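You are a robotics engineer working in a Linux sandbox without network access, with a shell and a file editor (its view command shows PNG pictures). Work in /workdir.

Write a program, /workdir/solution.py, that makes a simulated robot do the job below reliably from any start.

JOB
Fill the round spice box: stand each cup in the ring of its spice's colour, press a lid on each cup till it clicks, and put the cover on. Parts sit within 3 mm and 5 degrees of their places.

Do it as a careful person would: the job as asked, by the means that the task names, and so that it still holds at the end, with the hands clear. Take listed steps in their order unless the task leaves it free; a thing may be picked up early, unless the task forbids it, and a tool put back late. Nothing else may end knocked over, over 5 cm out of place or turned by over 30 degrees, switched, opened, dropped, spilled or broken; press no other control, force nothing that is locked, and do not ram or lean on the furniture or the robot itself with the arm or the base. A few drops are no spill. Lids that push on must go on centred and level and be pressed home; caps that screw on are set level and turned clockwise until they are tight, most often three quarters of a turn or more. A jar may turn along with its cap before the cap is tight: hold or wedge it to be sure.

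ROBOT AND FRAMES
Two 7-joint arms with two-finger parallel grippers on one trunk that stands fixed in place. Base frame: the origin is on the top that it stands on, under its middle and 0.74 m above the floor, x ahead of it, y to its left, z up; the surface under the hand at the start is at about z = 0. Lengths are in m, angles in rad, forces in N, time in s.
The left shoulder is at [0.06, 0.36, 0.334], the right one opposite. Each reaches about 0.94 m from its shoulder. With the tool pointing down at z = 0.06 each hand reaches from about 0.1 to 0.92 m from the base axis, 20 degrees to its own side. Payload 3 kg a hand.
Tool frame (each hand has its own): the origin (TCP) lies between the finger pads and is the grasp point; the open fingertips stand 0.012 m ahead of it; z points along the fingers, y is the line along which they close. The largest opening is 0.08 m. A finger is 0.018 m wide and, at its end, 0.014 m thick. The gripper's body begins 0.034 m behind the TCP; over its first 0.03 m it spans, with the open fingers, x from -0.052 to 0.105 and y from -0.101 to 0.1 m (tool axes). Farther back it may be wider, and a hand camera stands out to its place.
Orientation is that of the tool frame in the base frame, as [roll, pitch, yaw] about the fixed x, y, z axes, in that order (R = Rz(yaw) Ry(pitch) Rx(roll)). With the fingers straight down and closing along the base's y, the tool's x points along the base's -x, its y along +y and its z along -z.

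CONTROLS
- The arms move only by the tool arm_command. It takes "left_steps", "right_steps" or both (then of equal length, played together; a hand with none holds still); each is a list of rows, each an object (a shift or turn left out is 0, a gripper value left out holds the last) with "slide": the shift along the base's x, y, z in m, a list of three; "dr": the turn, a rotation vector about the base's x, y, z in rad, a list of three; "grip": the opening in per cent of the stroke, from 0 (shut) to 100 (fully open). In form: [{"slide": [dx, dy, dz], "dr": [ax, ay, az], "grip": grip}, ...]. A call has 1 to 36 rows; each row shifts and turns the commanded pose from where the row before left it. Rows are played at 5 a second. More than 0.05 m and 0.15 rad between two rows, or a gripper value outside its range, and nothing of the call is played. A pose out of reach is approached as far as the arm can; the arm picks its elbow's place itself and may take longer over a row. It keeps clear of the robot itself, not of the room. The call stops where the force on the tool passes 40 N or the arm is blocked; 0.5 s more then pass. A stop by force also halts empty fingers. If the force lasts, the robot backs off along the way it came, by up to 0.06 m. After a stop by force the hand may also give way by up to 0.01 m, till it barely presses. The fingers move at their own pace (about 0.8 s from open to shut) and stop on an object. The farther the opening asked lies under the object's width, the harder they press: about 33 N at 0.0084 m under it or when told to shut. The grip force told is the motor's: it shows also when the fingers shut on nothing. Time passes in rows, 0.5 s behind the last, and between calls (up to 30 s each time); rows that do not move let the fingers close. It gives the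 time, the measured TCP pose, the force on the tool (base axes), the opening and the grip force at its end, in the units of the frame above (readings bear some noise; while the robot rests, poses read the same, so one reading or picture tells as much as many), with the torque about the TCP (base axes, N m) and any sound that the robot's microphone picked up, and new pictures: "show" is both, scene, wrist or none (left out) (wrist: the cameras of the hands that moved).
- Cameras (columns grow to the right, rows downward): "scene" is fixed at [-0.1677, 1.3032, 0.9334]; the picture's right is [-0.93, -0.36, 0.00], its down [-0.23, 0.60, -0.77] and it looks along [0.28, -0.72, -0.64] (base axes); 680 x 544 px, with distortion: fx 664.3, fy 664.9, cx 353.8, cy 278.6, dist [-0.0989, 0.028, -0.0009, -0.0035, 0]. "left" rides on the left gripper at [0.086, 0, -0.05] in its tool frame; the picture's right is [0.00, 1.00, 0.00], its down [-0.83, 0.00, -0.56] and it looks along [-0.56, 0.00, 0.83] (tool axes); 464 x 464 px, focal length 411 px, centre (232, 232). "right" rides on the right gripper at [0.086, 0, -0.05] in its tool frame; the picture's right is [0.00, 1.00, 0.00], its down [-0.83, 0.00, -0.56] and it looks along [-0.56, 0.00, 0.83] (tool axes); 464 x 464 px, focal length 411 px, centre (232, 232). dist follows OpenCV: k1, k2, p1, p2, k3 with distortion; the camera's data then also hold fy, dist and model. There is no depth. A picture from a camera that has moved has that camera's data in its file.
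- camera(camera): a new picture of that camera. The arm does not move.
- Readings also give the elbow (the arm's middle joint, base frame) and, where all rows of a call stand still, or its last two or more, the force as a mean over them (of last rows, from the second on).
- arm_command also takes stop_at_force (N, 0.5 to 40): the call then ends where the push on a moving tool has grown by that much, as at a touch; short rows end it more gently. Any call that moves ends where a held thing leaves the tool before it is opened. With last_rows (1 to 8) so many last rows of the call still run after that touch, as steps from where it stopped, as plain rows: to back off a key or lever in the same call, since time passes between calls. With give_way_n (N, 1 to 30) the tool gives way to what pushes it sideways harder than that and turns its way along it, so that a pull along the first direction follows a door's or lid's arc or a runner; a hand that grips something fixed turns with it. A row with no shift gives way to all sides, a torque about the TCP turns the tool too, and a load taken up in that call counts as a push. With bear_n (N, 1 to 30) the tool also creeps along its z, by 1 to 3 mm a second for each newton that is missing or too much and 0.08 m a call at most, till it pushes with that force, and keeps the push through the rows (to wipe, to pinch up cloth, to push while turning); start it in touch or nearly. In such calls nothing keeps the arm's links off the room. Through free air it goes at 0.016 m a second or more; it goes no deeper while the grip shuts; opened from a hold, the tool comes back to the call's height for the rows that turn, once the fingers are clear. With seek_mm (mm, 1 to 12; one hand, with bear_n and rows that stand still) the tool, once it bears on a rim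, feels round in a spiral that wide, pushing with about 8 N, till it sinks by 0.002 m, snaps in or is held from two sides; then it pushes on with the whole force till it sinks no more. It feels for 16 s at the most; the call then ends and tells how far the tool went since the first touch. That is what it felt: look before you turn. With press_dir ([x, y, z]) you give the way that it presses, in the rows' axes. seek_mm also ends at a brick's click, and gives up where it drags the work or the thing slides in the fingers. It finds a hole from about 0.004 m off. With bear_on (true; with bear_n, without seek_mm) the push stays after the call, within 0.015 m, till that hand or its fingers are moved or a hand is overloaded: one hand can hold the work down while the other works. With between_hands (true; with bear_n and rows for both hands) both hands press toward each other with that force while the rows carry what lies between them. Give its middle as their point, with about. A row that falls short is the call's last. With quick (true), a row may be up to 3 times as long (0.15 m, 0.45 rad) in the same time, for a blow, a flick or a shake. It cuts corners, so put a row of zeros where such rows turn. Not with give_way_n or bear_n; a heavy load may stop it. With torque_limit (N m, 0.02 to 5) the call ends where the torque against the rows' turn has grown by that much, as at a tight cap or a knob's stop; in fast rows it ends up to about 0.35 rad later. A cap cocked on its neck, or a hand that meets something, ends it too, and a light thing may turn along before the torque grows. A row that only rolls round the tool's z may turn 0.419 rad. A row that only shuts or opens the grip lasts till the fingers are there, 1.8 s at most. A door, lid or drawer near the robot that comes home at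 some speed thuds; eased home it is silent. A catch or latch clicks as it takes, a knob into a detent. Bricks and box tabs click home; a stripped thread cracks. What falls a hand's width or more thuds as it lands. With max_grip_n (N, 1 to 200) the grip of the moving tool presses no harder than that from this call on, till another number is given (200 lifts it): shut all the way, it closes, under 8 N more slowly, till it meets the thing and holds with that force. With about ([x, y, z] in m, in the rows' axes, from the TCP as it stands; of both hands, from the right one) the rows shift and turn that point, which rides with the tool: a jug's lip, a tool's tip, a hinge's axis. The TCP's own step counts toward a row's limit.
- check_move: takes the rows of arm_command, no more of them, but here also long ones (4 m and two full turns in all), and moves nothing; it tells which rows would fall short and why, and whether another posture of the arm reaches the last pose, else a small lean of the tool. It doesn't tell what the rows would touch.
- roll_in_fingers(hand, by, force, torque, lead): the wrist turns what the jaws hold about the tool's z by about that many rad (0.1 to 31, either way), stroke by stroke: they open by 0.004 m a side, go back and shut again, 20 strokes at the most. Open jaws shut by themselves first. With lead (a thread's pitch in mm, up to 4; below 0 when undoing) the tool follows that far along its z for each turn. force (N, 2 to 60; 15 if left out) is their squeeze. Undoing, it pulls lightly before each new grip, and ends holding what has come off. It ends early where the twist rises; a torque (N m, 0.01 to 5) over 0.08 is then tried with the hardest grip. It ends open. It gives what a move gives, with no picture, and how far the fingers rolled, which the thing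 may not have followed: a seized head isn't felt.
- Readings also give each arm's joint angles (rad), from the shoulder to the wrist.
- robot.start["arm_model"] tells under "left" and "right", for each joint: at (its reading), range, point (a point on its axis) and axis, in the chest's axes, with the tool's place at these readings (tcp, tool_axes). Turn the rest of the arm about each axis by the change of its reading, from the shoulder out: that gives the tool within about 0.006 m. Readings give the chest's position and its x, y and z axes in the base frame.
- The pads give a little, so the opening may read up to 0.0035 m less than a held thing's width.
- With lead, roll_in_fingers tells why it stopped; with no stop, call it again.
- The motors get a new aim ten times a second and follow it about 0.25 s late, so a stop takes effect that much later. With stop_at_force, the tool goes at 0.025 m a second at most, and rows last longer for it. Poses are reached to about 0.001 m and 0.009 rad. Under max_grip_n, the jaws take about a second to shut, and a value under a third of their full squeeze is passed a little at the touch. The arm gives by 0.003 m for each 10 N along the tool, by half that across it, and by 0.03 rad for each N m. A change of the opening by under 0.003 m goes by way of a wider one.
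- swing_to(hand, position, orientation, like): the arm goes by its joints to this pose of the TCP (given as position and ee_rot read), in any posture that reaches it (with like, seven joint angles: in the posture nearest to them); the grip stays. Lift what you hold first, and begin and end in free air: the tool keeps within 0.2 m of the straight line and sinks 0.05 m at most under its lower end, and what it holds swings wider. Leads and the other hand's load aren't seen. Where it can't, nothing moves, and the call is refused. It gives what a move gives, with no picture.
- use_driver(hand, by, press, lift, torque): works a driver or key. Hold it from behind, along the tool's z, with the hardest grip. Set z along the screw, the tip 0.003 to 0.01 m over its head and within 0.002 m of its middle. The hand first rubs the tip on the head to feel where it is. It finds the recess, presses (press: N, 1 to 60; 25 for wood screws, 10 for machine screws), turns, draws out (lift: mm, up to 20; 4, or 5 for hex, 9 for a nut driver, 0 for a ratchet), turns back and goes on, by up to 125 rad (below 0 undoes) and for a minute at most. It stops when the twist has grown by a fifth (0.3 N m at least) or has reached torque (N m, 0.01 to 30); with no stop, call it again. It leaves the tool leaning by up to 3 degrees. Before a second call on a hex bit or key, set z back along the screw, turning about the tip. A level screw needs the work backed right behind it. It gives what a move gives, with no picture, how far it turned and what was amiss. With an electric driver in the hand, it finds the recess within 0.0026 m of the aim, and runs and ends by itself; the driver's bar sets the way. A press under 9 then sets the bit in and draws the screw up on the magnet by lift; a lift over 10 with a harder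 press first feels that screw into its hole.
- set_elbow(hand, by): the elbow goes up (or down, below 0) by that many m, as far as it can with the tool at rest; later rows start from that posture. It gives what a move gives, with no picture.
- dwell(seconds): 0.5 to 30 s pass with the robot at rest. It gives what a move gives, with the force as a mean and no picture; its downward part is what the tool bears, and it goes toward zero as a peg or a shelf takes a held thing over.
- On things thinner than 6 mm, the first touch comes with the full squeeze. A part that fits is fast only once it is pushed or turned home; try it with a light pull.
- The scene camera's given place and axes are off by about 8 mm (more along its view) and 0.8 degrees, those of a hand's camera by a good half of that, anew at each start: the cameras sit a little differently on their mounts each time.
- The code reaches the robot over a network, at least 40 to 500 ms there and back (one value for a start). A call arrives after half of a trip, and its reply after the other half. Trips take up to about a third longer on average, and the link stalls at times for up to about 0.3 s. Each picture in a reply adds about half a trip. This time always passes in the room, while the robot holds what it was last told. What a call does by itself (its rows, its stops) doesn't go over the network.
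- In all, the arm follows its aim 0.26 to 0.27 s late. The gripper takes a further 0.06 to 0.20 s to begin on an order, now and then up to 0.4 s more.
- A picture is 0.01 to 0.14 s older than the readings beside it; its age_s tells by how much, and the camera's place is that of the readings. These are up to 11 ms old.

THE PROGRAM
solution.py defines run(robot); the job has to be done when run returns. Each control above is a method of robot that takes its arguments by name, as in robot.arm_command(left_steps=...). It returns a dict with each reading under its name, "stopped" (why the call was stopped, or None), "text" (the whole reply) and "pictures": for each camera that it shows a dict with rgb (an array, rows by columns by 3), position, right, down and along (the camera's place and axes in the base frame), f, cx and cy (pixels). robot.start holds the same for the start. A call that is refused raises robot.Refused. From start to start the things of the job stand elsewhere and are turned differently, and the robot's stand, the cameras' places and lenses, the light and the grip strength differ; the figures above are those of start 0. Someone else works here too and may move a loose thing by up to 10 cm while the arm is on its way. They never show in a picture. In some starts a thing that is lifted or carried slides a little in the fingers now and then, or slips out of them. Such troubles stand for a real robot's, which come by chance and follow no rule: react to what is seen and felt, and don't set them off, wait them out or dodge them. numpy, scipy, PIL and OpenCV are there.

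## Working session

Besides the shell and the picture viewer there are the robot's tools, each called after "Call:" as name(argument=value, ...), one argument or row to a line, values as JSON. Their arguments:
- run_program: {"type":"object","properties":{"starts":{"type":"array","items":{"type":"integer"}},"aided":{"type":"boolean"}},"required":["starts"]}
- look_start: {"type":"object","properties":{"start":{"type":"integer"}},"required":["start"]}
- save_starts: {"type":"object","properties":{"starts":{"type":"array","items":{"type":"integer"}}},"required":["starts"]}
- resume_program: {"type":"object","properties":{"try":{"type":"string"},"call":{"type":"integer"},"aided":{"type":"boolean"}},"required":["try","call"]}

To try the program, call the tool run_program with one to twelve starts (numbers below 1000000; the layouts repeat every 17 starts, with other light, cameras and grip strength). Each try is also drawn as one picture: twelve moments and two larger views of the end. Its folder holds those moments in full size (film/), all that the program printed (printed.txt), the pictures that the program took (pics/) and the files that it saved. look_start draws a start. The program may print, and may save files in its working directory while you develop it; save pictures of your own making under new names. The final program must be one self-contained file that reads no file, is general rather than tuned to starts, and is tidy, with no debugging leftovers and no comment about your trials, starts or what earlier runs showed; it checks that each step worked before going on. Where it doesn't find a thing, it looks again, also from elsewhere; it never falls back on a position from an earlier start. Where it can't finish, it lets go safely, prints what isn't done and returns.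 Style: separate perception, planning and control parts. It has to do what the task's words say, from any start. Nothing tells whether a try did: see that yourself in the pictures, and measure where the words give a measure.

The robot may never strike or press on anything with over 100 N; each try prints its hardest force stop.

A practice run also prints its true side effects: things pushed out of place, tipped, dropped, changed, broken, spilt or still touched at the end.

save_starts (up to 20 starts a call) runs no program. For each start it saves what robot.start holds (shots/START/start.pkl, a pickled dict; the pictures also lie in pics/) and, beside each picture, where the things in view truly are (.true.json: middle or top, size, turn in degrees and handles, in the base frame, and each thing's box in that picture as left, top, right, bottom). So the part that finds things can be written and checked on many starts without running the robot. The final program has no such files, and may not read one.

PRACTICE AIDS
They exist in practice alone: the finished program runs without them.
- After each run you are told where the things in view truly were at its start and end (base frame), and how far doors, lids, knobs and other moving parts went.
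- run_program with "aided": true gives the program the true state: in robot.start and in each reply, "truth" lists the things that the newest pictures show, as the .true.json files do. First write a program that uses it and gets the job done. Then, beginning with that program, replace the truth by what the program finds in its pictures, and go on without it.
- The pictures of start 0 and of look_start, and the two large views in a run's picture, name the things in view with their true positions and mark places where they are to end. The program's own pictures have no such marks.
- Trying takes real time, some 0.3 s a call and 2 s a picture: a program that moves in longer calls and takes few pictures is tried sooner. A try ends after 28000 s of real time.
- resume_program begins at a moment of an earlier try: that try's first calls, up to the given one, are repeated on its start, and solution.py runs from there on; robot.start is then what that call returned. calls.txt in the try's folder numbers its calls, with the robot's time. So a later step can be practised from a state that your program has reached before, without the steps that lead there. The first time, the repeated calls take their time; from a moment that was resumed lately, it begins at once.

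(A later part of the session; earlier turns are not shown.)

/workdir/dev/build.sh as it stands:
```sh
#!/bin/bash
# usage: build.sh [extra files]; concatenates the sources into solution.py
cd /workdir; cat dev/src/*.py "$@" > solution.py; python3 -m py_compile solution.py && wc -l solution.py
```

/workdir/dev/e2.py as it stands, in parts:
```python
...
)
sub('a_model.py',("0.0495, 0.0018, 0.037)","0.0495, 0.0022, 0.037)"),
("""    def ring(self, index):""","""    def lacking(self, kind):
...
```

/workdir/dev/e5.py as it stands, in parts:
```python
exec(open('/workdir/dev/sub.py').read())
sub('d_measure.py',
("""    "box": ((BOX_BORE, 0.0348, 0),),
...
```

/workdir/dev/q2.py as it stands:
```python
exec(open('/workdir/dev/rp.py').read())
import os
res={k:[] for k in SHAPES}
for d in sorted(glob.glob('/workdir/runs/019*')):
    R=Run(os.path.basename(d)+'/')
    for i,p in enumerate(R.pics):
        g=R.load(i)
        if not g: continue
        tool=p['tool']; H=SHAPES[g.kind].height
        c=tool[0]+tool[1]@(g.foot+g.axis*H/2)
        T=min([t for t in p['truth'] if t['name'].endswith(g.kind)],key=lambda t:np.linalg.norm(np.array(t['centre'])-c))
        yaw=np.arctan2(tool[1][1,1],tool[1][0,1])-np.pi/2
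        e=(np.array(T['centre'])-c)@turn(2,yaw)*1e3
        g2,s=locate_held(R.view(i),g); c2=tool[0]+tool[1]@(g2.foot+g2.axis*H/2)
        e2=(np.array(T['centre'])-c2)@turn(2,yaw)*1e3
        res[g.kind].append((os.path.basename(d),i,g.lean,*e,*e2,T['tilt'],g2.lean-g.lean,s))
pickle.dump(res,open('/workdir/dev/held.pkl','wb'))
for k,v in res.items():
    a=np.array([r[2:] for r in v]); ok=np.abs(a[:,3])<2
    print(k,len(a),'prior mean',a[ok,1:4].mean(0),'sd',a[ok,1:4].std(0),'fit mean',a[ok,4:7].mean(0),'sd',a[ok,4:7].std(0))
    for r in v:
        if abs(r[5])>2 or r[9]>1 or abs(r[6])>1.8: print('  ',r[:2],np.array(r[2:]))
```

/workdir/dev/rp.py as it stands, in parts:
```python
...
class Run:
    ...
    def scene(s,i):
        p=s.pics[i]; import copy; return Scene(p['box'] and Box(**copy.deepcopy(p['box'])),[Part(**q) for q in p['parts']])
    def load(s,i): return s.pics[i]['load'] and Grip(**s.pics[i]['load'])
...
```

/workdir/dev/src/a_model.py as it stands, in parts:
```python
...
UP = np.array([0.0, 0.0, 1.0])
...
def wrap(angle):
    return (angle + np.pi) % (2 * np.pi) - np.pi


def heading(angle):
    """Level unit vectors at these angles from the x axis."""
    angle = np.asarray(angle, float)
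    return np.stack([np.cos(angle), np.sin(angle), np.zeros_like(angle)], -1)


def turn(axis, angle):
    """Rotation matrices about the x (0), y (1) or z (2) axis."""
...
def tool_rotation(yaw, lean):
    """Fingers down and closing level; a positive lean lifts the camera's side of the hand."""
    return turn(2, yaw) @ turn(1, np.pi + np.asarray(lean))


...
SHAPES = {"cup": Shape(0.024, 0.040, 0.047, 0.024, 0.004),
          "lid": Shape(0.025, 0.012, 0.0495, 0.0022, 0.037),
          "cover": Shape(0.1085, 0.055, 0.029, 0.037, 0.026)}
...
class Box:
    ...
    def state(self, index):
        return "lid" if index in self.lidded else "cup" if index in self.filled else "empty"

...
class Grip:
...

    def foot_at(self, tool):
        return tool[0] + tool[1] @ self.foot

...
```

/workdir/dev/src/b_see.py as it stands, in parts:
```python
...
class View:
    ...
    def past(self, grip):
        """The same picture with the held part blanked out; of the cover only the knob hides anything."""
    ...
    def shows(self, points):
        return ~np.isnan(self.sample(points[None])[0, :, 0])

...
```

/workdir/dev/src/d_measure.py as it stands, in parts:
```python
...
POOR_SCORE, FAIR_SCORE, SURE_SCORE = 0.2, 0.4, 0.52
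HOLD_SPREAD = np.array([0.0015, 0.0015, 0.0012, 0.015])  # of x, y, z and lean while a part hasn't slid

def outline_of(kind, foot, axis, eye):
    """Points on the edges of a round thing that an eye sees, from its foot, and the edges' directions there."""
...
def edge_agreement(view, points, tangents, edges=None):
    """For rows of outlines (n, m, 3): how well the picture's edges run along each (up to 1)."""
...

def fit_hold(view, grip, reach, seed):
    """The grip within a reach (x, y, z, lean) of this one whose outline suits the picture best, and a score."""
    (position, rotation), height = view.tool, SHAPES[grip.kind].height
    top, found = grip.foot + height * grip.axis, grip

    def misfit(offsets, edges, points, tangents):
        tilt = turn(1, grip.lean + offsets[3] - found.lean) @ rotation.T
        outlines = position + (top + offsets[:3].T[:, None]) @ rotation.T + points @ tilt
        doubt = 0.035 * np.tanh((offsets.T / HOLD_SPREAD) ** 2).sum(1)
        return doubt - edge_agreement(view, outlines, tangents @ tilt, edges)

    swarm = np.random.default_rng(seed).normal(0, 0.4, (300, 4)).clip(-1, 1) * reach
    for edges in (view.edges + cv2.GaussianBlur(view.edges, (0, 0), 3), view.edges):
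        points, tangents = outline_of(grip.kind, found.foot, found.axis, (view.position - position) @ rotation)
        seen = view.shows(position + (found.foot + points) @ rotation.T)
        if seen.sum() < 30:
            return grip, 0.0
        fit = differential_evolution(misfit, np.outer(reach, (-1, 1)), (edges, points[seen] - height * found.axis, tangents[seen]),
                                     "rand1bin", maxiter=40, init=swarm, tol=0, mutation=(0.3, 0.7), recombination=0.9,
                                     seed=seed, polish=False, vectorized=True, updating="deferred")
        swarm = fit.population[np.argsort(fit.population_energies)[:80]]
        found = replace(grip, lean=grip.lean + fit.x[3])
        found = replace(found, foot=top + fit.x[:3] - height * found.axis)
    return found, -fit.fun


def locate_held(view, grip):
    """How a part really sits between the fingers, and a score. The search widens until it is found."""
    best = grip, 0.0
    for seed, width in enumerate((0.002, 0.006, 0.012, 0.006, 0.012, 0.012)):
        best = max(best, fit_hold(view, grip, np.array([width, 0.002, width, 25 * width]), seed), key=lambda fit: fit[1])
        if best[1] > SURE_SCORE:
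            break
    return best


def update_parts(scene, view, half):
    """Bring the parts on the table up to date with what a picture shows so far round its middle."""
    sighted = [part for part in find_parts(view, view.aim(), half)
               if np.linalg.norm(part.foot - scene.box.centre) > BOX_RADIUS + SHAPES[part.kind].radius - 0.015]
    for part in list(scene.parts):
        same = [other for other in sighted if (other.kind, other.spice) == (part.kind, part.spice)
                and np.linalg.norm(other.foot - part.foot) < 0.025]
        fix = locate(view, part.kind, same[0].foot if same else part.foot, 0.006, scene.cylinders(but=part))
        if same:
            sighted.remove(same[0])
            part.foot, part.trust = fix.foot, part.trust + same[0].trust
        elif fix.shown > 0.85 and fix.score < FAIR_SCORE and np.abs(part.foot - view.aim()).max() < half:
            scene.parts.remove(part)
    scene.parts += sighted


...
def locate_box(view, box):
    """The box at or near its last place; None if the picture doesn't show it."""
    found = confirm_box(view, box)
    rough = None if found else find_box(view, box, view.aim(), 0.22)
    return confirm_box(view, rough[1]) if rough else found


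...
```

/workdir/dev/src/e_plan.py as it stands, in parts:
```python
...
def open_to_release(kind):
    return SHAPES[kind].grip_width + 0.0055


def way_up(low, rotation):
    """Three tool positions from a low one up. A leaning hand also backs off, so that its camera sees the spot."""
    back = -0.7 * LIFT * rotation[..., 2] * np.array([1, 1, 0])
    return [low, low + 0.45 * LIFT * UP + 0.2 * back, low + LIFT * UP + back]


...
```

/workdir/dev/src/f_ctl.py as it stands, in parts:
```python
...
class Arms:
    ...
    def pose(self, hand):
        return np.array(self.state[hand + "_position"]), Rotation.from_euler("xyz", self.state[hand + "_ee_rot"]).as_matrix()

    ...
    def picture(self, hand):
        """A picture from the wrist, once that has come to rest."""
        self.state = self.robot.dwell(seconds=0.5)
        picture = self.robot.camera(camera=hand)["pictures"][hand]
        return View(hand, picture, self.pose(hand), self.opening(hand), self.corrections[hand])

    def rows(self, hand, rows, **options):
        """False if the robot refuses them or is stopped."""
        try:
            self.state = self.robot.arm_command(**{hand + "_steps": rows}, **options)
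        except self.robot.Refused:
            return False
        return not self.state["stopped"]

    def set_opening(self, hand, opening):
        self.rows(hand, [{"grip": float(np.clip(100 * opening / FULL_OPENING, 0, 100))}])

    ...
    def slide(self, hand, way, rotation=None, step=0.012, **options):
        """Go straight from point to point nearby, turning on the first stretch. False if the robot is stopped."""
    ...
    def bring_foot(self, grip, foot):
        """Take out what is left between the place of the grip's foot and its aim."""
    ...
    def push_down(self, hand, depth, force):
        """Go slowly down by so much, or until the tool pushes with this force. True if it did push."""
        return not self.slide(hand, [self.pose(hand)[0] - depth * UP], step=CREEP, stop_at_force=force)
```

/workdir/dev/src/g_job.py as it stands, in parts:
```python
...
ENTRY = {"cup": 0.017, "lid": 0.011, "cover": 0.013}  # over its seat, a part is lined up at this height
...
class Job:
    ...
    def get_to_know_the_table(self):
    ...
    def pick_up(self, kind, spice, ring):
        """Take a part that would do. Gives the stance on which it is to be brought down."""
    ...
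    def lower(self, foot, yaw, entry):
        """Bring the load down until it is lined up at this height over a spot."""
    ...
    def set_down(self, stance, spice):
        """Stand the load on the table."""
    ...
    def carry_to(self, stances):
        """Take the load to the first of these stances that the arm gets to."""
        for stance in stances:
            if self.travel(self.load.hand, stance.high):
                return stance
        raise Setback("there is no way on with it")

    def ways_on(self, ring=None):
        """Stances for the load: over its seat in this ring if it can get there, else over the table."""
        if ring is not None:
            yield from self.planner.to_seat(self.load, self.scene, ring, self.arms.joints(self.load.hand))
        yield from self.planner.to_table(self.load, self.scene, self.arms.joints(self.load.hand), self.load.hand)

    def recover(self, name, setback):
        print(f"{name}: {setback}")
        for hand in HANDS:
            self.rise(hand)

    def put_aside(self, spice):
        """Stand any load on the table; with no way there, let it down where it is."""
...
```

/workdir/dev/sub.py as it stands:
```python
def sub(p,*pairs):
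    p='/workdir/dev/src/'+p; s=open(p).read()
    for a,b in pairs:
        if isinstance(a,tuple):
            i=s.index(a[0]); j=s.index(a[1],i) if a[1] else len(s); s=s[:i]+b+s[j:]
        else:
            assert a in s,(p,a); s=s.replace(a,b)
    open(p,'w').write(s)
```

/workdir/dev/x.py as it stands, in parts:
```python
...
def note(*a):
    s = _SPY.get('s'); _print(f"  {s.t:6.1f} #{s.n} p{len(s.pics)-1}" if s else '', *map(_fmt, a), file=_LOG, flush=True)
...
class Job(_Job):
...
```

```bash
cd /workdir; cp -r dev/src dev/src019; cat > dev/e1.py <<'E'

def wiggle(job, radius, force, turns=2, n=10, spiral=True):
    t = np.arange(1, turns * n + 1) / n
    r = radius * (np.minimum(t / (turns - 0.7), 1) if spiral else np.ones_like(t))
    pts = np.vstack([np.zeros(3), r[:, None] * heading(2 * np.pi * t), np.zeros((4, 3))])
    return job.arms.rows(job.load.hand, [{"slide": d.tolist()} for d in np.diff(pts, axis=0)], bear_n=force, press_dir=[0, 0, -1])

def tr(job, name):
    return [(t['centre'], t['tilt']) for t in job.arms.state.get('truth') or [] if name in t['name']]

def trials(job, kind, ring, methods, offsets):
    spice = job.scene.box.spices[ring] if kind == 'cup' else ''
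    for _ in range(6):
        try:
            planned = [] if job.load else [job.pick_up(kind, spice, ring)]
            stance = job.carry_to(chain(planned, job.ways_on(ring)))
            if stance.on_box: break
            job.set_down(stance, spice)
        except Setback as s: job.recover(kind, s)
    hand = job.load.hand; g0 = job.load
    rng = np.random.default_rng(1)
    for off in offsets:
        ang = rng.uniform(0, 6.28)
        for name, m in methods.items():
            view = job.arms.picture(hand); box = locate_box(view.past(job.load), job.scene.box); job.scene.box = box or job.scene.box
            seat = job.scene.box.seat(kind, ring); b0 = tr(job, 'spice box')
            job.lower(seat + off * 1e-3 * heading(ang), stance.yaw, ENTRY[kind])
            gap = lambda: ((job.load.foot_at(job.arms.pose(hand)) - seat) * 1e3).round(1)
            e = gap(); job.arms.push_down(hand, ENTRY[kind] + 0.003, 2.5); g1 = gap(); t1 = tr(job, (spice + ' ' + kind).strip())
            t0 = job.arms.state['time_s']
            m(job); g2 = gap()
            note('TRIAL', kind, name, 'off', off, 'dir', round(float(wrap(ang - stance.yaw)), 1), 'entry', e[:2], 'touch', g1[2], t1[0][1], 'after', g2, tr(job, (spice + ' ' + kind).strip()), 'box', b0[0][0], tr(job, 'spice box')[0][0], job.arms.state[hand + '_wrist_force'], round(job.arms.state['time_s'] - t0, 1), job.arms.state.get('heard'), job.arms.state['text'][:0])
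            # level it again in the fingers
            if tr(job, (spice + ' ' + kind).strip())[0][1] > 0 or g2[2] > 2:
                job.arms.slide(hand, [job.arms.pose(hand)[0] + 0.012 * UP]); job.arms.bring_foot(job.load, seat + ENTRY[kind] * UP)
                job.arms.push_down(hand, ENTRY[kind] + 0.003, 2.5); wiggle(job, 0.002, 3); 
                job.arms.set_opening(hand, open_to_release(kind)); job.arms.bring_foot(job.load, seat); job.arms.set_opening(hand, 0)
                note('   regrip', tr(job, (spice + ' ' + kind).strip()))
            job.arms.slide(hand, way_up(*job.arms.pose(hand))[1:])
    job.put_aside(spice)

def _work(self):
    if not self.get_to_know_the_table(): return
    seek = lambda j: j.arms.rows(j.load.hand, [{}] * 3, bear_n=6, seek_mm=4, press_dir=[0, 0, -1])
    try:
        trials(self, 'cover', 0, {'w2.5/2': lambda j: wiggle(j, 0.0025, 2), 'w2.5/4': lambda j: wiggle(j, 0.0025, 4), 'seek': seek}, (1.2, 1.8, 2.4, 3))
    except Setback as s: self.recover('cover', s); self.put_aside('')
    trials(self, 'cup', 2, {'w1.5/1.5': lambda j: wiggle(j, 0.0015, 1.5), 'w1.5/3': lambda j: wiggle(j, 0.0015, 3), 'w2.5/2': lambda j: wiggle(j, 0.0025, 2, 3)}, (1, 1.4, 1.8, 2.2, 2.6, 3))
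Job.work = _work
E
dev/build.sh dev/x.py dev/e1.py
```

```text
1702 solution.py
```

Call:
run_program(
  starts=[12,2],
  aided=true,
)

```text
start 12: the program ran to its end; ended at 967 s after 444 calls; force stops 0; side effects: none; picture: runs/020_start12/film.png
truly, at the start (base frame, m): round spice box middle [0.342, 0.152, 0.018], turned -91.0 degrees; salt cup middle [0.403, -0.282, 0.02], turned 130.0 degrees; turmeric cup middle [0.12, -0.088, 0.02], turned -134.0 degrees; chilli cup middle [0.138, 0.033, 0.02], turned 104.0 degrees; cardamom cup middle [0.123, -0.173, 0.02], turned 47.0 degrees; pepper cup middle [0.353, -0.16, 0.02], turned -108.0 degrees; coriander cup middle [0.303, -0.019, 0.02], turned 141.0 degrees; cinnamon cup middle [0.392, -0.06, 0.02], turned -94.0 degrees; box cover middle [0.402, 0.425, 0.028], turned 91.0 degrees; cup lid middle [0.477, -0.15, 0.006], turned -62.0 degrees; cup lid middle [0.265, -0.213, 0.006], turned 23.0 degrees; cup lid middle [0.056, 0.169, 0.006], turned 21.0 degrees; cup lid middle [0.141, 0.135, 0.006], turned -161.0 degrees; cup lid middle [0.145, 0.46, 0.006], turned 65.0 degrees; cup lid middle [0.356, 0.605, 0.006], turned 64.0 degrees; leaflet middle [0.628, 0.034, 0.133], turned -90.0 degrees
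truly, at the end (base frame, m): round spice box middle [0.329, 0.141, 0.018], turned -82.0 degrees; salt cup middle [0.403, -0.282, 0.02], turned 130.0 degrees; turmeric cup middle [0.219, 0.0, 0.02], turned 137.0 degrees; chilli cup middle [0.138, 0.033, 0.02], turned 104.0 degrees; cardamom cup middle [0.123, -0.173, 0.02], turned 47.0 degrees; coriander cup middle [0.303, -0.019, 0.02], turned 141.0 degrees; cinnamon cup middle [0.392, -0.06, 0.02], turned -94.0 degrees; box cover middle [0.341, 0.401, 0.028], turned 102.0 degrees; cup lid middle [0.477, -0.15, 0.006], turned -62.0 degrees; cup lid middle [0.056, 0.169, 0.006], turned 21.0 degrees; cup lid middle [0.141, 0.135, 0.006], turned -161.0 degrees; cup lid middle [0.205, 0.544, 0.006], turned -15.0 degrees; cup lid middle [0.356, 0.605, 0.006], turned 64.0 degrees; leaflet middle [0.628, 0.034, 0.133], turned -90.0 degrees; narrow sleeve middle [0.41, -0.38, 0.036], turned 90.0 degrees
real 1278 cpu 91

start 2: the program ran to its end; ended at 887 s after 409 calls; force stops 0; side effects: none; picture: runs/020_start2/film.png
truly, at the start (base frame, m): round spice box middle [0.367, -0.062, 0.018], turned -86.0 degrees; salt cup middle [0.377, -0.319, 0.02], turned 112.0 degrees; turmeric cup middle [0.304, -0.473, 0.02], turned -118.0 degrees; chilli cup middle [0.253, -0.227, 0.02], turned -108.0 degrees; cardamom cup middle [0.46, -0.224, 0.02], turned 55.0 degrees; pepper cup middle [0.163, -0.163, 0.02], turned 45.0 degrees; coriander cup middle [0.281, -0.343, 0.02], turned 4.0 degrees; cinnamon cup middle [0.474, -0.432, 0.02], turned 141.0 degrees; box cover middle [0.41, 0.195, 0.028], turned 84.0 degrees; cup lid middle [0.355, -0.229, 0.006], turned 24.0 degrees; cup lid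 middle [0.074, -0.224, 0.006], turned 38.0 degrees; cup lid middle [0.202, 0.061, 0.006], turned 115.0 degrees; cup lid middle [0.198, -0.022, 0.006], turned -145.0 degrees; cup lid middle [0.47, 0.355, 0.006], turned 178.0 degrees; cup lid middle [0.051, 0.148, 0.006], turned 49.0 degrees; cup lid middle [0.148, 0.264, 0.006], turned 161.0 degrees
truly, at the end (base frame, m): round spice box middle [0.377, -0.055, 0.018], turned -83.0 degrees; turmeric cup middle [0.304, -0.473, 0.02], turned -118.0 degrees; cardamom cup middle [0.46, -0.224, 0.02], turned 55.0 degrees; pepper cup middle [0.163, -0.163, 0.02], turned 45.0 degrees; cinnamon cup middle [0.16, 0.16, 0.02], turned -86.0 degrees; box cover middle [0.34, 0.221, 0.028], turned 76.0 degrees; cup lid middle [0.202, 0.061, 0.006], turned 115.0 degrees; cup lid middle [0.198, -0.022, 0.006], turned -145.0 degrees; cup lid middle [0.47, 0.355, 0.006], turned 178.0 degrees; cup lid middle [0.051, 0.148, 0.006], turned 49.0 degrees; cup lid middle [0.148, 0.264, 0.006], turned 161.0 degrees; clove box middle [0.215, 0.525, 0.009], turned -81.0 degrees
real 1185 cpu 89
```

```bash
cd /workdir; for s in 12 2; do echo == $s; grep -E "TRIAL|regrip|^c|STOP" runs/020_start$s/notes.txt | sed 's/^ *[0-9.]* #[0-9]* p[0-9]* //; s/TRIAL //' | cut -c1-220; done
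```

```text
== 12
cover w2.5/2 off 1.2 dir -1.0 entry [-0.6 -0.2] touch 1.4 1 after [-1.  -1.2 -0. ] [([0.341, 0.151, 0.054], 0)] box [0.342, 0.152, 0.018] [0.34, 0.151, 0.018] [0.3, 0.0, -1.6] 5.5 None 
cover w2.5/4 off 1.2 dir -1.0 entry [-0.6 -0.8] touch -0.1 0 after [-0.  -0.1 -0.3] [([0.34, 0.15, 0.054], 0)] box [0.34, 0.151, 0.018] [0.34, 0.15, 0.018] [-0.2, 0.6, 1.9] 5.5 None 
cover seek off 1.2 dir -1.0 entry [-1.9 -0.1] touch 1.7 1 after [-1.8  0.1 -1.3] [([0.338, 0.15, 0.054], 0)] box [0.34, 0.15, 0.018] [0.337, 0.15, 0.018] [-0.4, 1.0, 2.8] 17.5 None 
cover w2.5/2 off 1.8 dir 1.8 entry [ 1.6 -0.1] touch 1.5 0 after [ 2.1 -0.6 -1.2] [([0.338, 0.147, 0.054], 0)] box [0.337, 0.149, 0.018] [0.338, 0.147, 0.018] [0.8, -0.9, 1.0] 5.5 None 
cover w2.5/4 off 1.8 dir 1.8 entry [ 1.4 -0.6] touch 2.6 0 after [ 2.4 -0.4 -1.1] [([0.34, 0.146, 0.054], 0)] box [0.338, 0.147, 0.018] [0.339, 0.146, 0.018] [0.5, -1.0, 1.9] 5.5 None 
cover seek off 1.8 dir 1.8 entry [ 1.7 -0.5] touch 3.5 1 after [-1.9  3.4 -2.2] [([0.337, 0.148, 0.054], 0)] box [0.339, 0.146, 0.018] [0.337, 0.147, 0.018] [-1.2, -0.5, 4.1] 17.5 None 
cover w2.5/2 off 2.4 dir 3.0 entry [2.  2.4] touch -1.9 0 after [ 1.6  1.1 -1.9] [([0.337, 0.147, 0.054], 0)] box [0.337, 0.147, 0.018] [0.337, 0.146, 0.018] [-0.2, -0.5, -2.7] 5.6 None 
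cover w2.5/4 off 2.4 dir 3.0 entry [1.5 1.5] touch -1.8 0 after [ 1.6  1.1 -2. ] [([0.337, 0.146, 0.054], 0)] box [0.337, 0.146, 0.018] [0.337, 0.146, 0.018] [-0.7, -1.3, 4.0] 5.5 None 
cover seek off 2.4 dir 3.0 entry [1.6 1.5] touch 1.0 1 after [-0.8 -1.7 -3.7] [([0.335, 0.142, 0.054], 0)] box [0.337, 0.146, 0.018] [0.336, 0.143, 0.018] [3.8, 0.0, 3.5] 17.3 None 
cover w2.5/2 off 3 dir 1.8 entry [ 3.2 -0.9] touch 2.1 1 after [ 3.5 -1.2 -1.5] [([0.336, 0.139, 0.055], 1)] box [0.334, 0.142, 0.018] [0.335, 0.14, 0.018] [-0.6, 0.0, -0.8] 5.5 None 
   regrip [([0.333, 0.141, 0.054], 0)]
cover w2.5/4 off 3 dir 1.8 entry [ 3.2 -1.2] touch 7.6 1 after [ 4.  -1.6  2.8] [([0.336, 0.137, 0.054], 1)] box [0.334, 0.14, 0.018] [0.335, 0.138, 0.018] [-1.7, -0.2, -0.1] 5.5 None 
   regrip [([0.333, 0.139, 0.056], 1)]
STOPPED arm_command stopped in row 3 (right hand): it sank and bears again, or is held from two sides; the commanded pose is now the measured one
cover seek off 3 dir 1.8 entry [ 2.9 -0.4] touch 8.1 1 after [ 0.3  1.5 -3.1] [([0.333, 0.138, 0.054], 0)] box [0.334, 0.138, 0.018] [0.334, 0.137, 0.018] [0.0, 0.8, -4.1] 7.0 None 
cup w1.5/1.5 off 1 dir -2.7 entry [-0.6  0.1] touch 0.4 0 after [-0.4  0.4  0.4] [([0.275, 0.163, 0.024], 0)] box [0.334, 0.137, 0.018] [0.334, 0.137, 0.018] [-0.7, -1.4, 3.0] 5.6 None 
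cup w1.5/3 off 1 dir -2.7 entry [-1.2  0.5] touch 9.6 0 after [-1.4 -0.6  0.4] [([0.274, 0.162, 0.024], 0)] box [0.334, 0.137, 0.018] [0.333, 0.137, 0.018] [-0.2, -0.2, 0.8] 5.5 None 
cup w2.5/2 off 1 dir -2.7 entry [-0.5  0.2] touch 0.4 0 after [-0.7 -0.   0.4] [([0.274, 0.162, 0.024], 0)] box [0.333, 0.137, 0.018] [0.332, 0.137, 0.018] [0.9, -0.5, 0.4] 7.5 None 
cup w1.5/1.5 off 1.4 dir 0.1 entry [ 0.8 -0.6] touch 0.2 0 after [ 0.7 -1.7  0.2] [([0.274, 0.16, 0.024], 0)] box [0.332, 0.137, 0.018] [0.332, 0.137, 0.018] [-1.2, 0.3, 0.3] 5.5 None 
cup w1.5/3 off 1.4 dir 0.1 entry [ 1.8 -0.3] touch 0.4 0 after [ 1.  -1.1  0.3] [([0.274, 0.16, 0.024], 0)] box [0.332, 0.137, 0.018] [0.332, 0.137, 0.018] [-0.4, 0.5, 0.9] 5.5 None 
cup w2.5/2 off 1.4 dir 0.1 entry [ 1.  -0.6] touch 0.2 0 after [-0.1 -1.6  0.2] [([0.273, 0.16, 0.024], 0)] box [0.332, 0.137, 0.018] [0.332, 0.136, 0.018] [0.8, 0.1, -0.3] 7.4 None 
cup w1.5/1.5 off 1.8 dir 1.3 entry [1.2 0.9] touch 8.7 0 after [0.6 0.7 0.3] [([0.274, 0.16, 0.024], 0)] box [0.332, 0.136, 0.018] [0.333, 0.137, 0.018] [0.4, -0.4, 0.0] 5.5 None 
cup w1.5/3 off 1.8 dir 1.3 entry [0.4 1.4] touch 0.3 0 after [0.5 1.  0.2] [([0.274, 0.162, 0.024], 0)] box [0.333, 0.137, 0.018] [0.332, 0.137, 0.018] [0.4, 0.0, 0.5] 5.5 None 
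cup w2.5/2 off 1.8 dir 1.3 entry [0.8 1.6] touch 9.7 0 after [0.3 1.2 0.1] [([0.274, 0.163, 0.024], 0)] box [0.332, 0.137, 0.018] [0.332, 0.138, 0.018] [-0.6, -0.9, 1.6] 7.4 None 
cup w1.5/1.5 off 2.2 dir 0.1 entry [ 1.6 -0.4] touch 9.5 0 after [ 2.2 -0.5  9.1] [([0.276, 0.162, 0.033], 0)] box [0.332, 0.138, 0.018] [0.333, 0.138, 0.018] [-0.4, 0.4, 0.1] 5.5 None 
   regrip [([0.273, 0.162, 0.024], 0)]
cup w1.5/3 off 2.2 dir 0.1 entry [ 2.3 -0.8] touch 9.4 0 after [ 2.7 -1.3  0.9] [([0.275, 0.161, 0.024], 1)] box [0.332, 0.138, 0.018] [0.332, 0.138, 0.018] [-1.0, -0.9, 2.7] 5.5 None 
   regrip [([0.272, 0.162, 0.024], 0)]
cup w2.5/2 off 2.2 dir 0.1 entry [1.6 0.3] touch 3.8 0 after [2.1 0.2 0. ] [([0.274, 0.163, 0.024], 0)] box [0.332, 0.138, 0.018] [0.332, 0.139, 0.018] [-0.3, -1.0, 2.9] 7.6 None 
cup w1.5/1.5 off 2.6 dir 2.4 entry [-0.9  2.6] touch 10.5 0 after [0.  1.4 9.2] [([0.273, 0.164, 0.033], 0)] box [0.332, 0.139, 0.018] [0.332, 0.139, 0.018] [2.7, -2.3, 0.4] 5.5 None 
   regrip [([0.272, 0.163, 0.024], 0)]
cup w1.5/3 off 2.6 dir 2.4 entry [-0.2  1.5] touch 9.5 0 after [-0.1  0.8  5.4] [([0.272, 0.164, 0.029], 0)] box [0.332, 0.139, 0.018] [0.332, 0.139, 0.018] [1.5, -1.4, 0.6] 5.5 None 
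   regrip [([0.273, 0.164, 0.024], 0)]
cup w2.5/2 off 2.6 dir 2.4 entry [-1.2  3.2] touch 10.9 0 after [-0.5  1.9  8.4] [([0.271, 0.165, 0.033], 0)] box [0.331, 0.139, 0.018] [0.331, 0.141, 0.018] [2.7, -0.8, 1.6] 7.5 None 
   regrip [([0.271, 0.164, 0.024], 0)]
cup w1.5/1.5 off 3 dir 3.1 entry [-2.5  1.6] touch 11.2 1 after [-2.1  1.  10.8] [([0.267, 0.166, 0.035], 3)] box [0.33, 0.14, 0.018] [0.33, 0.14, 0.018] [0.8, -1.6, 0.6] 5.5 None 
   regrip [([0.27, 0.164, 0.024], 0)]
cup w1.5/3 off 3 dir 3.1 entry [-2.1  1.1] touch 11.6 0 after [-2.1  0.5 10.4] [([0.266, 0.165, 0.035], 4)] box [0.33, 0.14, 0.018] [0.33, 0.14, 0.018] [1.1, -2.2, 2.7] 5.5 None 
   regrip [([0.27, 0.164, 0.024], 0)]
cup w2.5/2 off 3 dir 3.1 entry [-3.  1.] touch 10.8 0 after [-2.3  0.1  8.3] [([0.267, 0.165, 0.032], 3)] box [0.329, 0.141, 0.018] [0.328, 0.141, 0.018] [2.4, 0.2, 0.1] 7.5 None 
   regrip [([0.27, 0.165, 0.024], 0)]
== 2
cover w2.5/2 off 1.2 dir 1.5 entry [-1.4  0.4] touch 0.5 0 after [-1.  -0.  -0.1] [([0.366, -0.062, 0.054], 0)] box [0.367, -0.062, 0.018] [0.366, -0.062, 0.018] [0.0, 0.1, -2.2] 5.4 None 
cover w2.5/4 off 1.2 dir 1.5 entry [-1.   0.5] touch 0.0 0 after [-0.9  0.5 -0.2] [([0.365, -0.061, 0.054], 0)] box [0.366, -0.062, 0.018] [0.365, -0.062, 0.018] [-0.9, -0.3, 4.1] 5.4 None 
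cover seek off 1.2 dir 1.5 entry [-0.6  0. ] touch -0.2 0 after [-0.7  1.3 -1.7] [([0.364, -0.061, 0.054], 0)] box [0.365, -0.062, 0.018] [0.364, -0.062, 0.018] [0.0, -0.9, 1.5] 17.2 None 
cover w2.5/2 off 1.8 dir -2.1 entry [ 2.1 -0.6] touch -0.8 1 after [ 2.1 -0.4 -1.8] [([0.366, -0.063, 0.054], 0)] box [0.364, -0.062, 0.018] [0.365, -0.063, 0.018] [0.1, 0.1, 0.6] 5.4 None 
cover w2.5/4 off 1.8 dir -2.1 entry [ 1.8 -1.1] touch 1.1 1 after [ 2.6 -0.1 -1.8] [([0.368, -0.064, 0.054], 0)] box [0.365, -0.063, 0.018] [0.367, -0.064, 0.018] [0.2, -0.6, 2.1] 5.4 None 
cover seek off 1.8 dir -2.1 entry [ 1.9 -0.2] touch -1.5 0 after [ 0.2  0.6 -2.8] [([0.367, -0.064, 0.054], 0)] box [0.367, -0.064, 0.018] [0.367, -0.063, 0.018] [-0.1, 2.6, 3.5] 17.2 None 
cover w2.5/2 off 2.4 dir -0.9 entry [1.4 1.8] touch 2.4 1 after [ 1.8  2.2 -3.2] [([0.368, -0.062, 0.054], 0)] box [0.367, -0.064, 0.018] [0.368, -0.063, 0.018] [-0.1, -1.6, 3.0] 5.4 None 
cover w2.5/4 off 2.4 dir -0.9 entry [1.5 1.5] touch -3.0 0 after [ 1.6  1.4 -3.4] [([0.369, -0.062, 0.054], 0)] box [0.368, -0.063, 0.018] [0.369, -0.062, 0.018] [0.1, -0.7, 3.3] 5.4 None 
cover seek off 2.4 dir -0.9 entry [1.6 2.3] touch 2.2 1 after [ 2.1  1.4 -5.6] [([0.371, -0.061, 0.054], 0)] box [0.369, -0.062, 0.018] [0.369, -0.061, 0.018] [-2.4, -0.2, 3.2] 17.8 None 
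cover w2.5/2 off 3 dir -2.1 entry [ 3.1 -1.4] touch -0.7 2 after [ 3.9 -2.9 -2.9] [([0.373, -0.064, 0.056], 4)] box [0.369, -0.061, 0.018] [0.37, -0.06, 0.018] [2.7, -1.4, -0.7] 5.5 None 
   regrip [([0.37, -0.062, 0.054], 0)]
cover w2.5/4 off 3 dir -2.1 entry [ 3.4 -0.6] touch 6.7 1 after [ 4.1 -0.5 -0.2] [([0.372, -0.063, 0.054], 0)] box [0.368, -0.061, 0.018] [0.371, -0.063, 0.018] [0.8, 1.0, 3.0] 5.4 None 
cover seek off 3 dir -2.1 entry [ 2.7 -0.7] touch 3.1 2 after [ 5.   2.6 -0.8] [([0.375, -0.061, 0.054], 0)] box [0.371, -0.063, 0.018] [0.374, -0.06, 0.018] [-4.9, 2.9, 4.6] 17.2 None 
cup w1.5/1.5 off 1 dir 1.5 entry [-0.9  0. ] touch 0.2 0 after [-0.6 -0.7  0.1] [([0.366, 0.002, 0.024], 0)] box [0.374, -0.06, 0.018] [0.374, -0.06, 0.018] [0.6, -0.1, 2.4] 5.4 None 
cup w1.5/3 off 1 dir 1.5 entry [-0.9  0.3] touch 9.4 0 after [-1.4  0.2  0.3] [([0.365, 0.003, 0.024], 0)] box [0.374, -0.06, 0.018] [0.374, -0.06, 0.018] [0.1, 0.1, 0.5] 5.4 None 
cup w2.5/2 off 1 dir 1.5 entry [-0.6 -0.7] touch 9.0 0 after [-0.6 -1.3  0.1] [([0.365, 0.002, 0.024], 0)] box [0.374, -0.06, 0.018] [0.373, -0.061, 0.018] [-0.4, -0.1, 0.4] 7.4 None 
cup w1.5/1.5 off 1.4 dir -2.0 entry [1.4 0.1] touch 9.8 0 after [1.2 0.2 0.2] [([0.366, 0.002, 0.024], 0)] box [0.373, -0.061, 0.018] [0.374, -0.061, 0.018] [0.4, 0.7, -0.5] 5.4 None 
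cup w1.5/3 off 1.4 dir -2.0 entry [ 1.1 -0.8] touch 8.6 0 after [ 1.1 -1.1  0.2] [([0.367, 0.001, 0.024], 0)] box [0.374, -0.061, 0.018] [0.374, -0.061, 0.018] [0.6, 0.4, 1.5] 5.4 None 
cup w2.5/2 off 1.4 dir -2.0 entry [ 0.7 -0.3] touch 3.4 0 after [1.6 0.4 0.4] [([0.368, 0.003, 0.024], 0)] box [0.374, -0.061, 0.018] [0.375, -0.061, 0.018] [-0.5, -1.2, 0.7] 7.4 None 
cup w1.5/1.5 off 1.8 dir -0.8 entry [1.2 1.3] touch 9.9 0 after [2.2 1.3 9.5] [([0.369, 0.003, 0.033], 0)] box [0.375, -0.061, 0.018] [0.376, -0.061, 0.018] [-1.4, -0.9, 0.5] 5.4 None 
   regrip [([0.367, 0.002, 0.024], 0)]
cup w1.5/3 off 1.8 dir -0.8 entry [0.8 1.6] touch 9.5 0 after [1.9 1.  1.3] [([0.369, 0.003, 0.025], 0)] box [0.375, -0.061, 0.018] [0.376, -0.06, 0.018] [-0.5, -0.2, -0.3] 5.4 None 
cup w2.5/2 off 1.8 dir -0.8 entry [1.4 0.9] touch 9.1 0 after [1.7 1.  0.3] [([0.37, 0.003, 0.024], 0)] box [0.376, -0.06, 0.018] [0.376, -0.059, 0.018] [-0.5, 0.3, 0.5] 7.4 None 
cup w1.5/1.5 off 2.2 dir -2.0 entry [ 2.1 -0.5] touch 9.7 0 after [ 2.5 -0.4  9.7] [([0.371, 0.003, 0.034], 0)] box [0.376, -0.059, 0.018] [0.377, -0.059, 0.018] [-0.4, 1.3, 0.8] 5.4 None 
   regrip [([0.369, 0.004, 0.024], 0)]
cup w1.5/3 off 2.2 dir -2.0 entry [ 1.7 -1. ] touch 10.1 1 after [ 2.2 -1.1  1.2] [([0.371, 0.003, 0.025], 0)] box [0.376, -0.059, 0.018] [0.377, -0.06, 0.018] [-0.7, 1.2, -1.2] 5.4 None 
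cup w2.5/2 off 2.2 dir -2.0 entry [ 1.5 -1.1] touch 9.2 0 after [ 1.9 -1.1  0.1] [([0.372, 0.002, 0.024], 0)] box [0.377, -0.06, 0.018] [0.378, -0.062, 0.018] [-1.1, -0.3, 3.0] 7.5 None 
cup w1.5/1.5 off 2.6 dir 0.3 entry [-1.5  2.2] touch 10.2 0 after [-0.6  2.2  9. ] [([0.371, 0.004, 0.033], 0)] box [0.378, -0.062, 0.018] [0.378, -0.061, 0.018] [1.8, -2.0, 1.0] 5.4 None 
   regrip [([0.372, 0.003, 0.024], 0)]
cup w1.5/3 off 2.6 dir 0.3 entry [-1.1  3. ] touch 11.2 0 after [-0.7  1.5  9.2] [([0.37, 0.005, 0.033], 0)] box [0.378, -0.061, 0.018] [0.378, -0.06, 0.018] [2.0, -3.0, 3.1] 5.5 None 
   regrip [([0.371, 0.003, 0.024], 0)]
cup w2.5/2 off 2.6 dir 0.3 entry [-1.2  2.4] touch 11.5 0 after [-1.1  1.7  7. ] [([0.369, 0.006, 0.031], 0)] box [0.378, -0.06, 0.018] [0.377, -0.057, 0.018] [0.4, 0.6, -1.2] 7.4 None 
   regrip [([0.37, 0.004, 0.024], 0)]
cup w1.5/1.5 off 3 dir 1.0 entry [-2.7  1.1] touch 10.3 0 after [-2.2  0.1  8.9] [([0.368, 0.006, 0.033], 0)] box [0.377, -0.058, 0.018] [0.376, -0.058, 0.018] [2.5, -0.2, 0.6] 5.4 None 
   regrip [([0.369, 0.006, 0.024], 0)]
cup w1.5/3 off 3 dir 1.0 entry [-2.3  1.8] touch 10.9 0 after [-1.5  1.   9.3] [([0.368, 0.008, 0.034], 0)] box [0.377, -0.057, 0.018] [0.377, -0.057, 0.018] [2.1, -3.6, 2.7] 5.5 None 
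   regrip [([0.37, 0.007, 0.024], 0)]
cup w2.5/2 off 3 dir 1.0 entry [-2.7  1.1] touch 11.5 0 after [-2.3  1.2  7.7] [([0.367, 0.01, 0.031], 0)] box [0.377, -0.055, 0.018] [0.376, -0.053, 0.018] [-0.7, -0.1, -0.2] 7.4 None 
   regrip [([0.369, 0.008, 0.024], 0)]
```

```bash
cd /workdir; cat > dev/q.py <<'E'
exec(open('/workdir/dev/sub.py').read())
sub('d_measure.py',
('HOLD_SPREAD = np.array([0.0015, 0.0015, 0.0012, 0.015])  # of x, y, z and lean while a part hasn\'t slid',
 '''# A held part may shift across the fingers, along their closing line and along its own axis, and it may lean.
HOLD_SPREAD = np.array([0.001, 0.0015, 0.0015, 0.015])
HOLD_DOUBT = np.array([0.002, np.inf, 0.0014, 0.035])  # a picture doesn't tell smaller changes than these'''),
(('def fit_hold(','def update_parts('),'''def fit_hold(view, grip, reach, seed):
    """The change of the grip, within this reach, with which the part's outline suits the picture best, and a score."""
    (position, rotation), height = view.tool, SHAPES[grip.kind].height
    top, frame, change = grip.foot + height * grip.axis, tool_rotation(0, grip.lean), np.zeros(4)

    def misfit(changes, edges, points, tangents):
        tilt = turn(1, changes[3] - change[3]) @ rotation.T
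        outlines = position + (top + changes[:3].T[:, None] @ frame) @ rotation.T + points @ tilt
        doubt = 0.035 * np.tanh((changes.T / HOLD_SPREAD) ** 2).sum(1)
        return doubt - edge_agreement(view, outlines, tangents @ tilt, edges)

    swarm = np.random.default_rng(seed).normal(0, 0.4, (300, 4)).clip(-1, 1) * reach
    for edges in (view.edges + cv2.GaussianBlur(view.edges, (0, 0), 3), view.edges):
        found = grip.changed(change)
        points, tangents = outline_of(grip.kind, found.foot, found.axis, (view.position - position) @ rotation)
        seen = view.shows(position + (found.foot + points) @ rotation.T)
        if seen.sum() < 30:
            return change, 0.0
        fit = differential_evolution(misfit, np.outer(reach, (-1, 1)), (edges, points[seen] - height * found.axis, tangents[seen]),
                                     "rand1bin", maxiter=40, init=swarm, tol=0, mutation=(0.3, 0.7), recombination=0.9,
                                     seed=seed, polish=False, vectorized=True, updating="deferred")
        swarm, change = fit.population[np.argsort(fit.population_energies)[:80]], fit.x
    return change, -fit.fun


def locate_held(view, grip):
    """How a part really sits between the fingers, and a score. The search widens until it is found."""
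    change, score = np.zeros(4), 0.0
    for seed, (across, along, lean) in enumerate(((0.001, 0.002, 0.03), (0.001, 0.008, 0.03), (0.0015, 0.008, 0.15),
                                                  (0.0015, 0.012, 0.3), (0.006, 0.012, 0.15), (0.012, 0.012, 0.3))):
        trial = fit_hold(view, grip, np.array([across, 0.002, along, lean]), seed)
        if trial[1] > score + 0.03 * seed:
            change, score = trial
        if score > SURE_SCORE:
            break
    note("change", change * 1e3, seed)
    return grip.changed(change * (np.abs(change) > HOLD_DOUBT)), score


'''))
sub('a_model.py',('''    def foot_at(self, tool):''','''    def changed(self, change):
        """After the part's top has shifted (three values, in the part's axes) and it has leant about that point."""
        height = SHAPES[self.kind].height
        top = self.foot + height * self.axis + change[:3] @ tool_rotation(0, self.lean)
        return replace(self, lean=self.lean + change[3], foot=top - height * tool_rotation(0, self.lean + change[3])[2])

    def foot_at(self, tool):'''))
E
python3 dev/q.py; cat dev/load.py | head -20; sed -i "s/if abs(r\[5\])>2 or r\[9\]>1 or abs(r\[6\])>1.8/if abs(r[5])>2 or r[9]>1 or abs(r[6])>1.8 or r[10]!=0 or abs(r[8])>1.2 or r[11]<0.45/" dev/q2.py; time python3 dev/q2.py
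```

```text
import sys,time,pickle,glob; sys.path.insert(0,'/workdir/dev')
for _f in sorted(glob.glob('/workdir/dev/src/*.py')): exec(compile(open(_f).read(),_f,'exec'))
from data import *
np.set_printoptions(precision=3,suppress=True,linewidth=200)
cup 90 prior mean [-0.22   0.005 -0.015] sd [0.568 0.334 0.363] fit mean [-0.192  0.005 -0.017] sd [0.517 0.334 0.368]
   ('019_start10', 32) [-0.146  0.068  0.17  -3.402  0.061  0.172  0.207  1.     0.     0.623]
   ('019_start10', 57) [-0.011 -2.412  0.147 -0.985 -0.022  0.147 -1.129  6.    -0.12   0.558]
   ('019_start11', 65) [-0.002 -0.013 -0.131 -1.004 -0.013 -0.131 -1.004  2.     0.     0.665]
   ('019_start14', 27) [ 0.293  0.816  0.12  -3.113  0.846  0.109  0.201  2.     0.     0.541]
   ('019_start15', 27) [-0.    -0.786 -0.229 -4.4   -0.786 -0.232 -0.523  1.     0.     0.587]
   ('019_start15', 51) [-0.302  0.167 -0.132 -1.297  0.167 -0.132 -1.297  0.     0.     0.554]
   ('019_start16', 32) [-0.148 -0.084  0.379  0.497 -0.084  0.379  0.497  0.     0.     0.433]
   ('019_start6', 54) [-0.15  -0.518 -0.358 -2.898 -0.513 -0.351 -1.052  1.     0.     0.559]
lid 101 prior mean [-0.489 -0.032 -0.127] sd [0.608 0.324 0.344] fit mean [-0.491 -0.032 -0.127] sd [0.59  0.324 0.345]
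   ('019_start11', 104) [ 0.457 -0.198 -0.279 -4.987 -0.227 -0.284 -0.912  4.     0.     0.566]
   ('019_start14', 103) [ 0.857 -3.471 -0.477 -0.22  -3.03  -0.477 -0.238  1.    -0.074  0.529]
   ('019_start6', 84) [-0.157 -0.467  0.076 -0.693 -1.029  0.076 -0.716  5.     0.094  0.668]
   ('019_start6', 89) [-0.447 -0.393 -0.128 -6.905 -0.406 -0.149 -0.404  1.     0.     0.576]
   ('019_start7', 76) [ 0.749 -1.887  0.122 -0.6   -1.887  0.122 -0.6    0.     0.     0.676]
   ('019_start9', 84) [ 0.3   -0.832 -0.73  -3.308 -0.824 -0.727 -1.308  0.     0.     0.533]
cover 16 prior mean [ 0.051 -0.018 -0.16 ] sd [0.454 0.361 0.673] fit mean [ 0.052 -0.017 -0.386] sd [0.454 0.36  0.775]
   ('019_start11', 115) [-0.302 -0.441 -0.416  0.305 -0.441 -0.416  0.305  0.     0.     0.398]
   ('019_start12', 113) [-0.301  1.158  0.125 -1.968  1.158  0.125 -1.968  1.     0.     0.605]
   ('019_start14', 121) [ 0.15   0.582  0.178 -3.797  0.574  0.186 -1.797  1.     0.     0.607]
   ('019_start14', 126) [-0.295 -0.15  -0.103  0.189 -0.15  -0.103  0.189  1.     0.     0.417]
   ('019_start9', 116) [-0.    -0.251 -0.446  0.2   -0.251 -0.44  -1.41   0.     0.     0.677]
   ('019_start9', 120) [-0.147  0.098 -0.09   0.295  0.107 -0.091 -1.486  0.     0.     0.592]
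   ('019_start9', 121) [-0.156  0.496  0.886 -1.433  0.496  0.886 -1.433  1.     0.     0.725]
real	5m10.558s
user	4m53.403s
sys	0m0.964s
```

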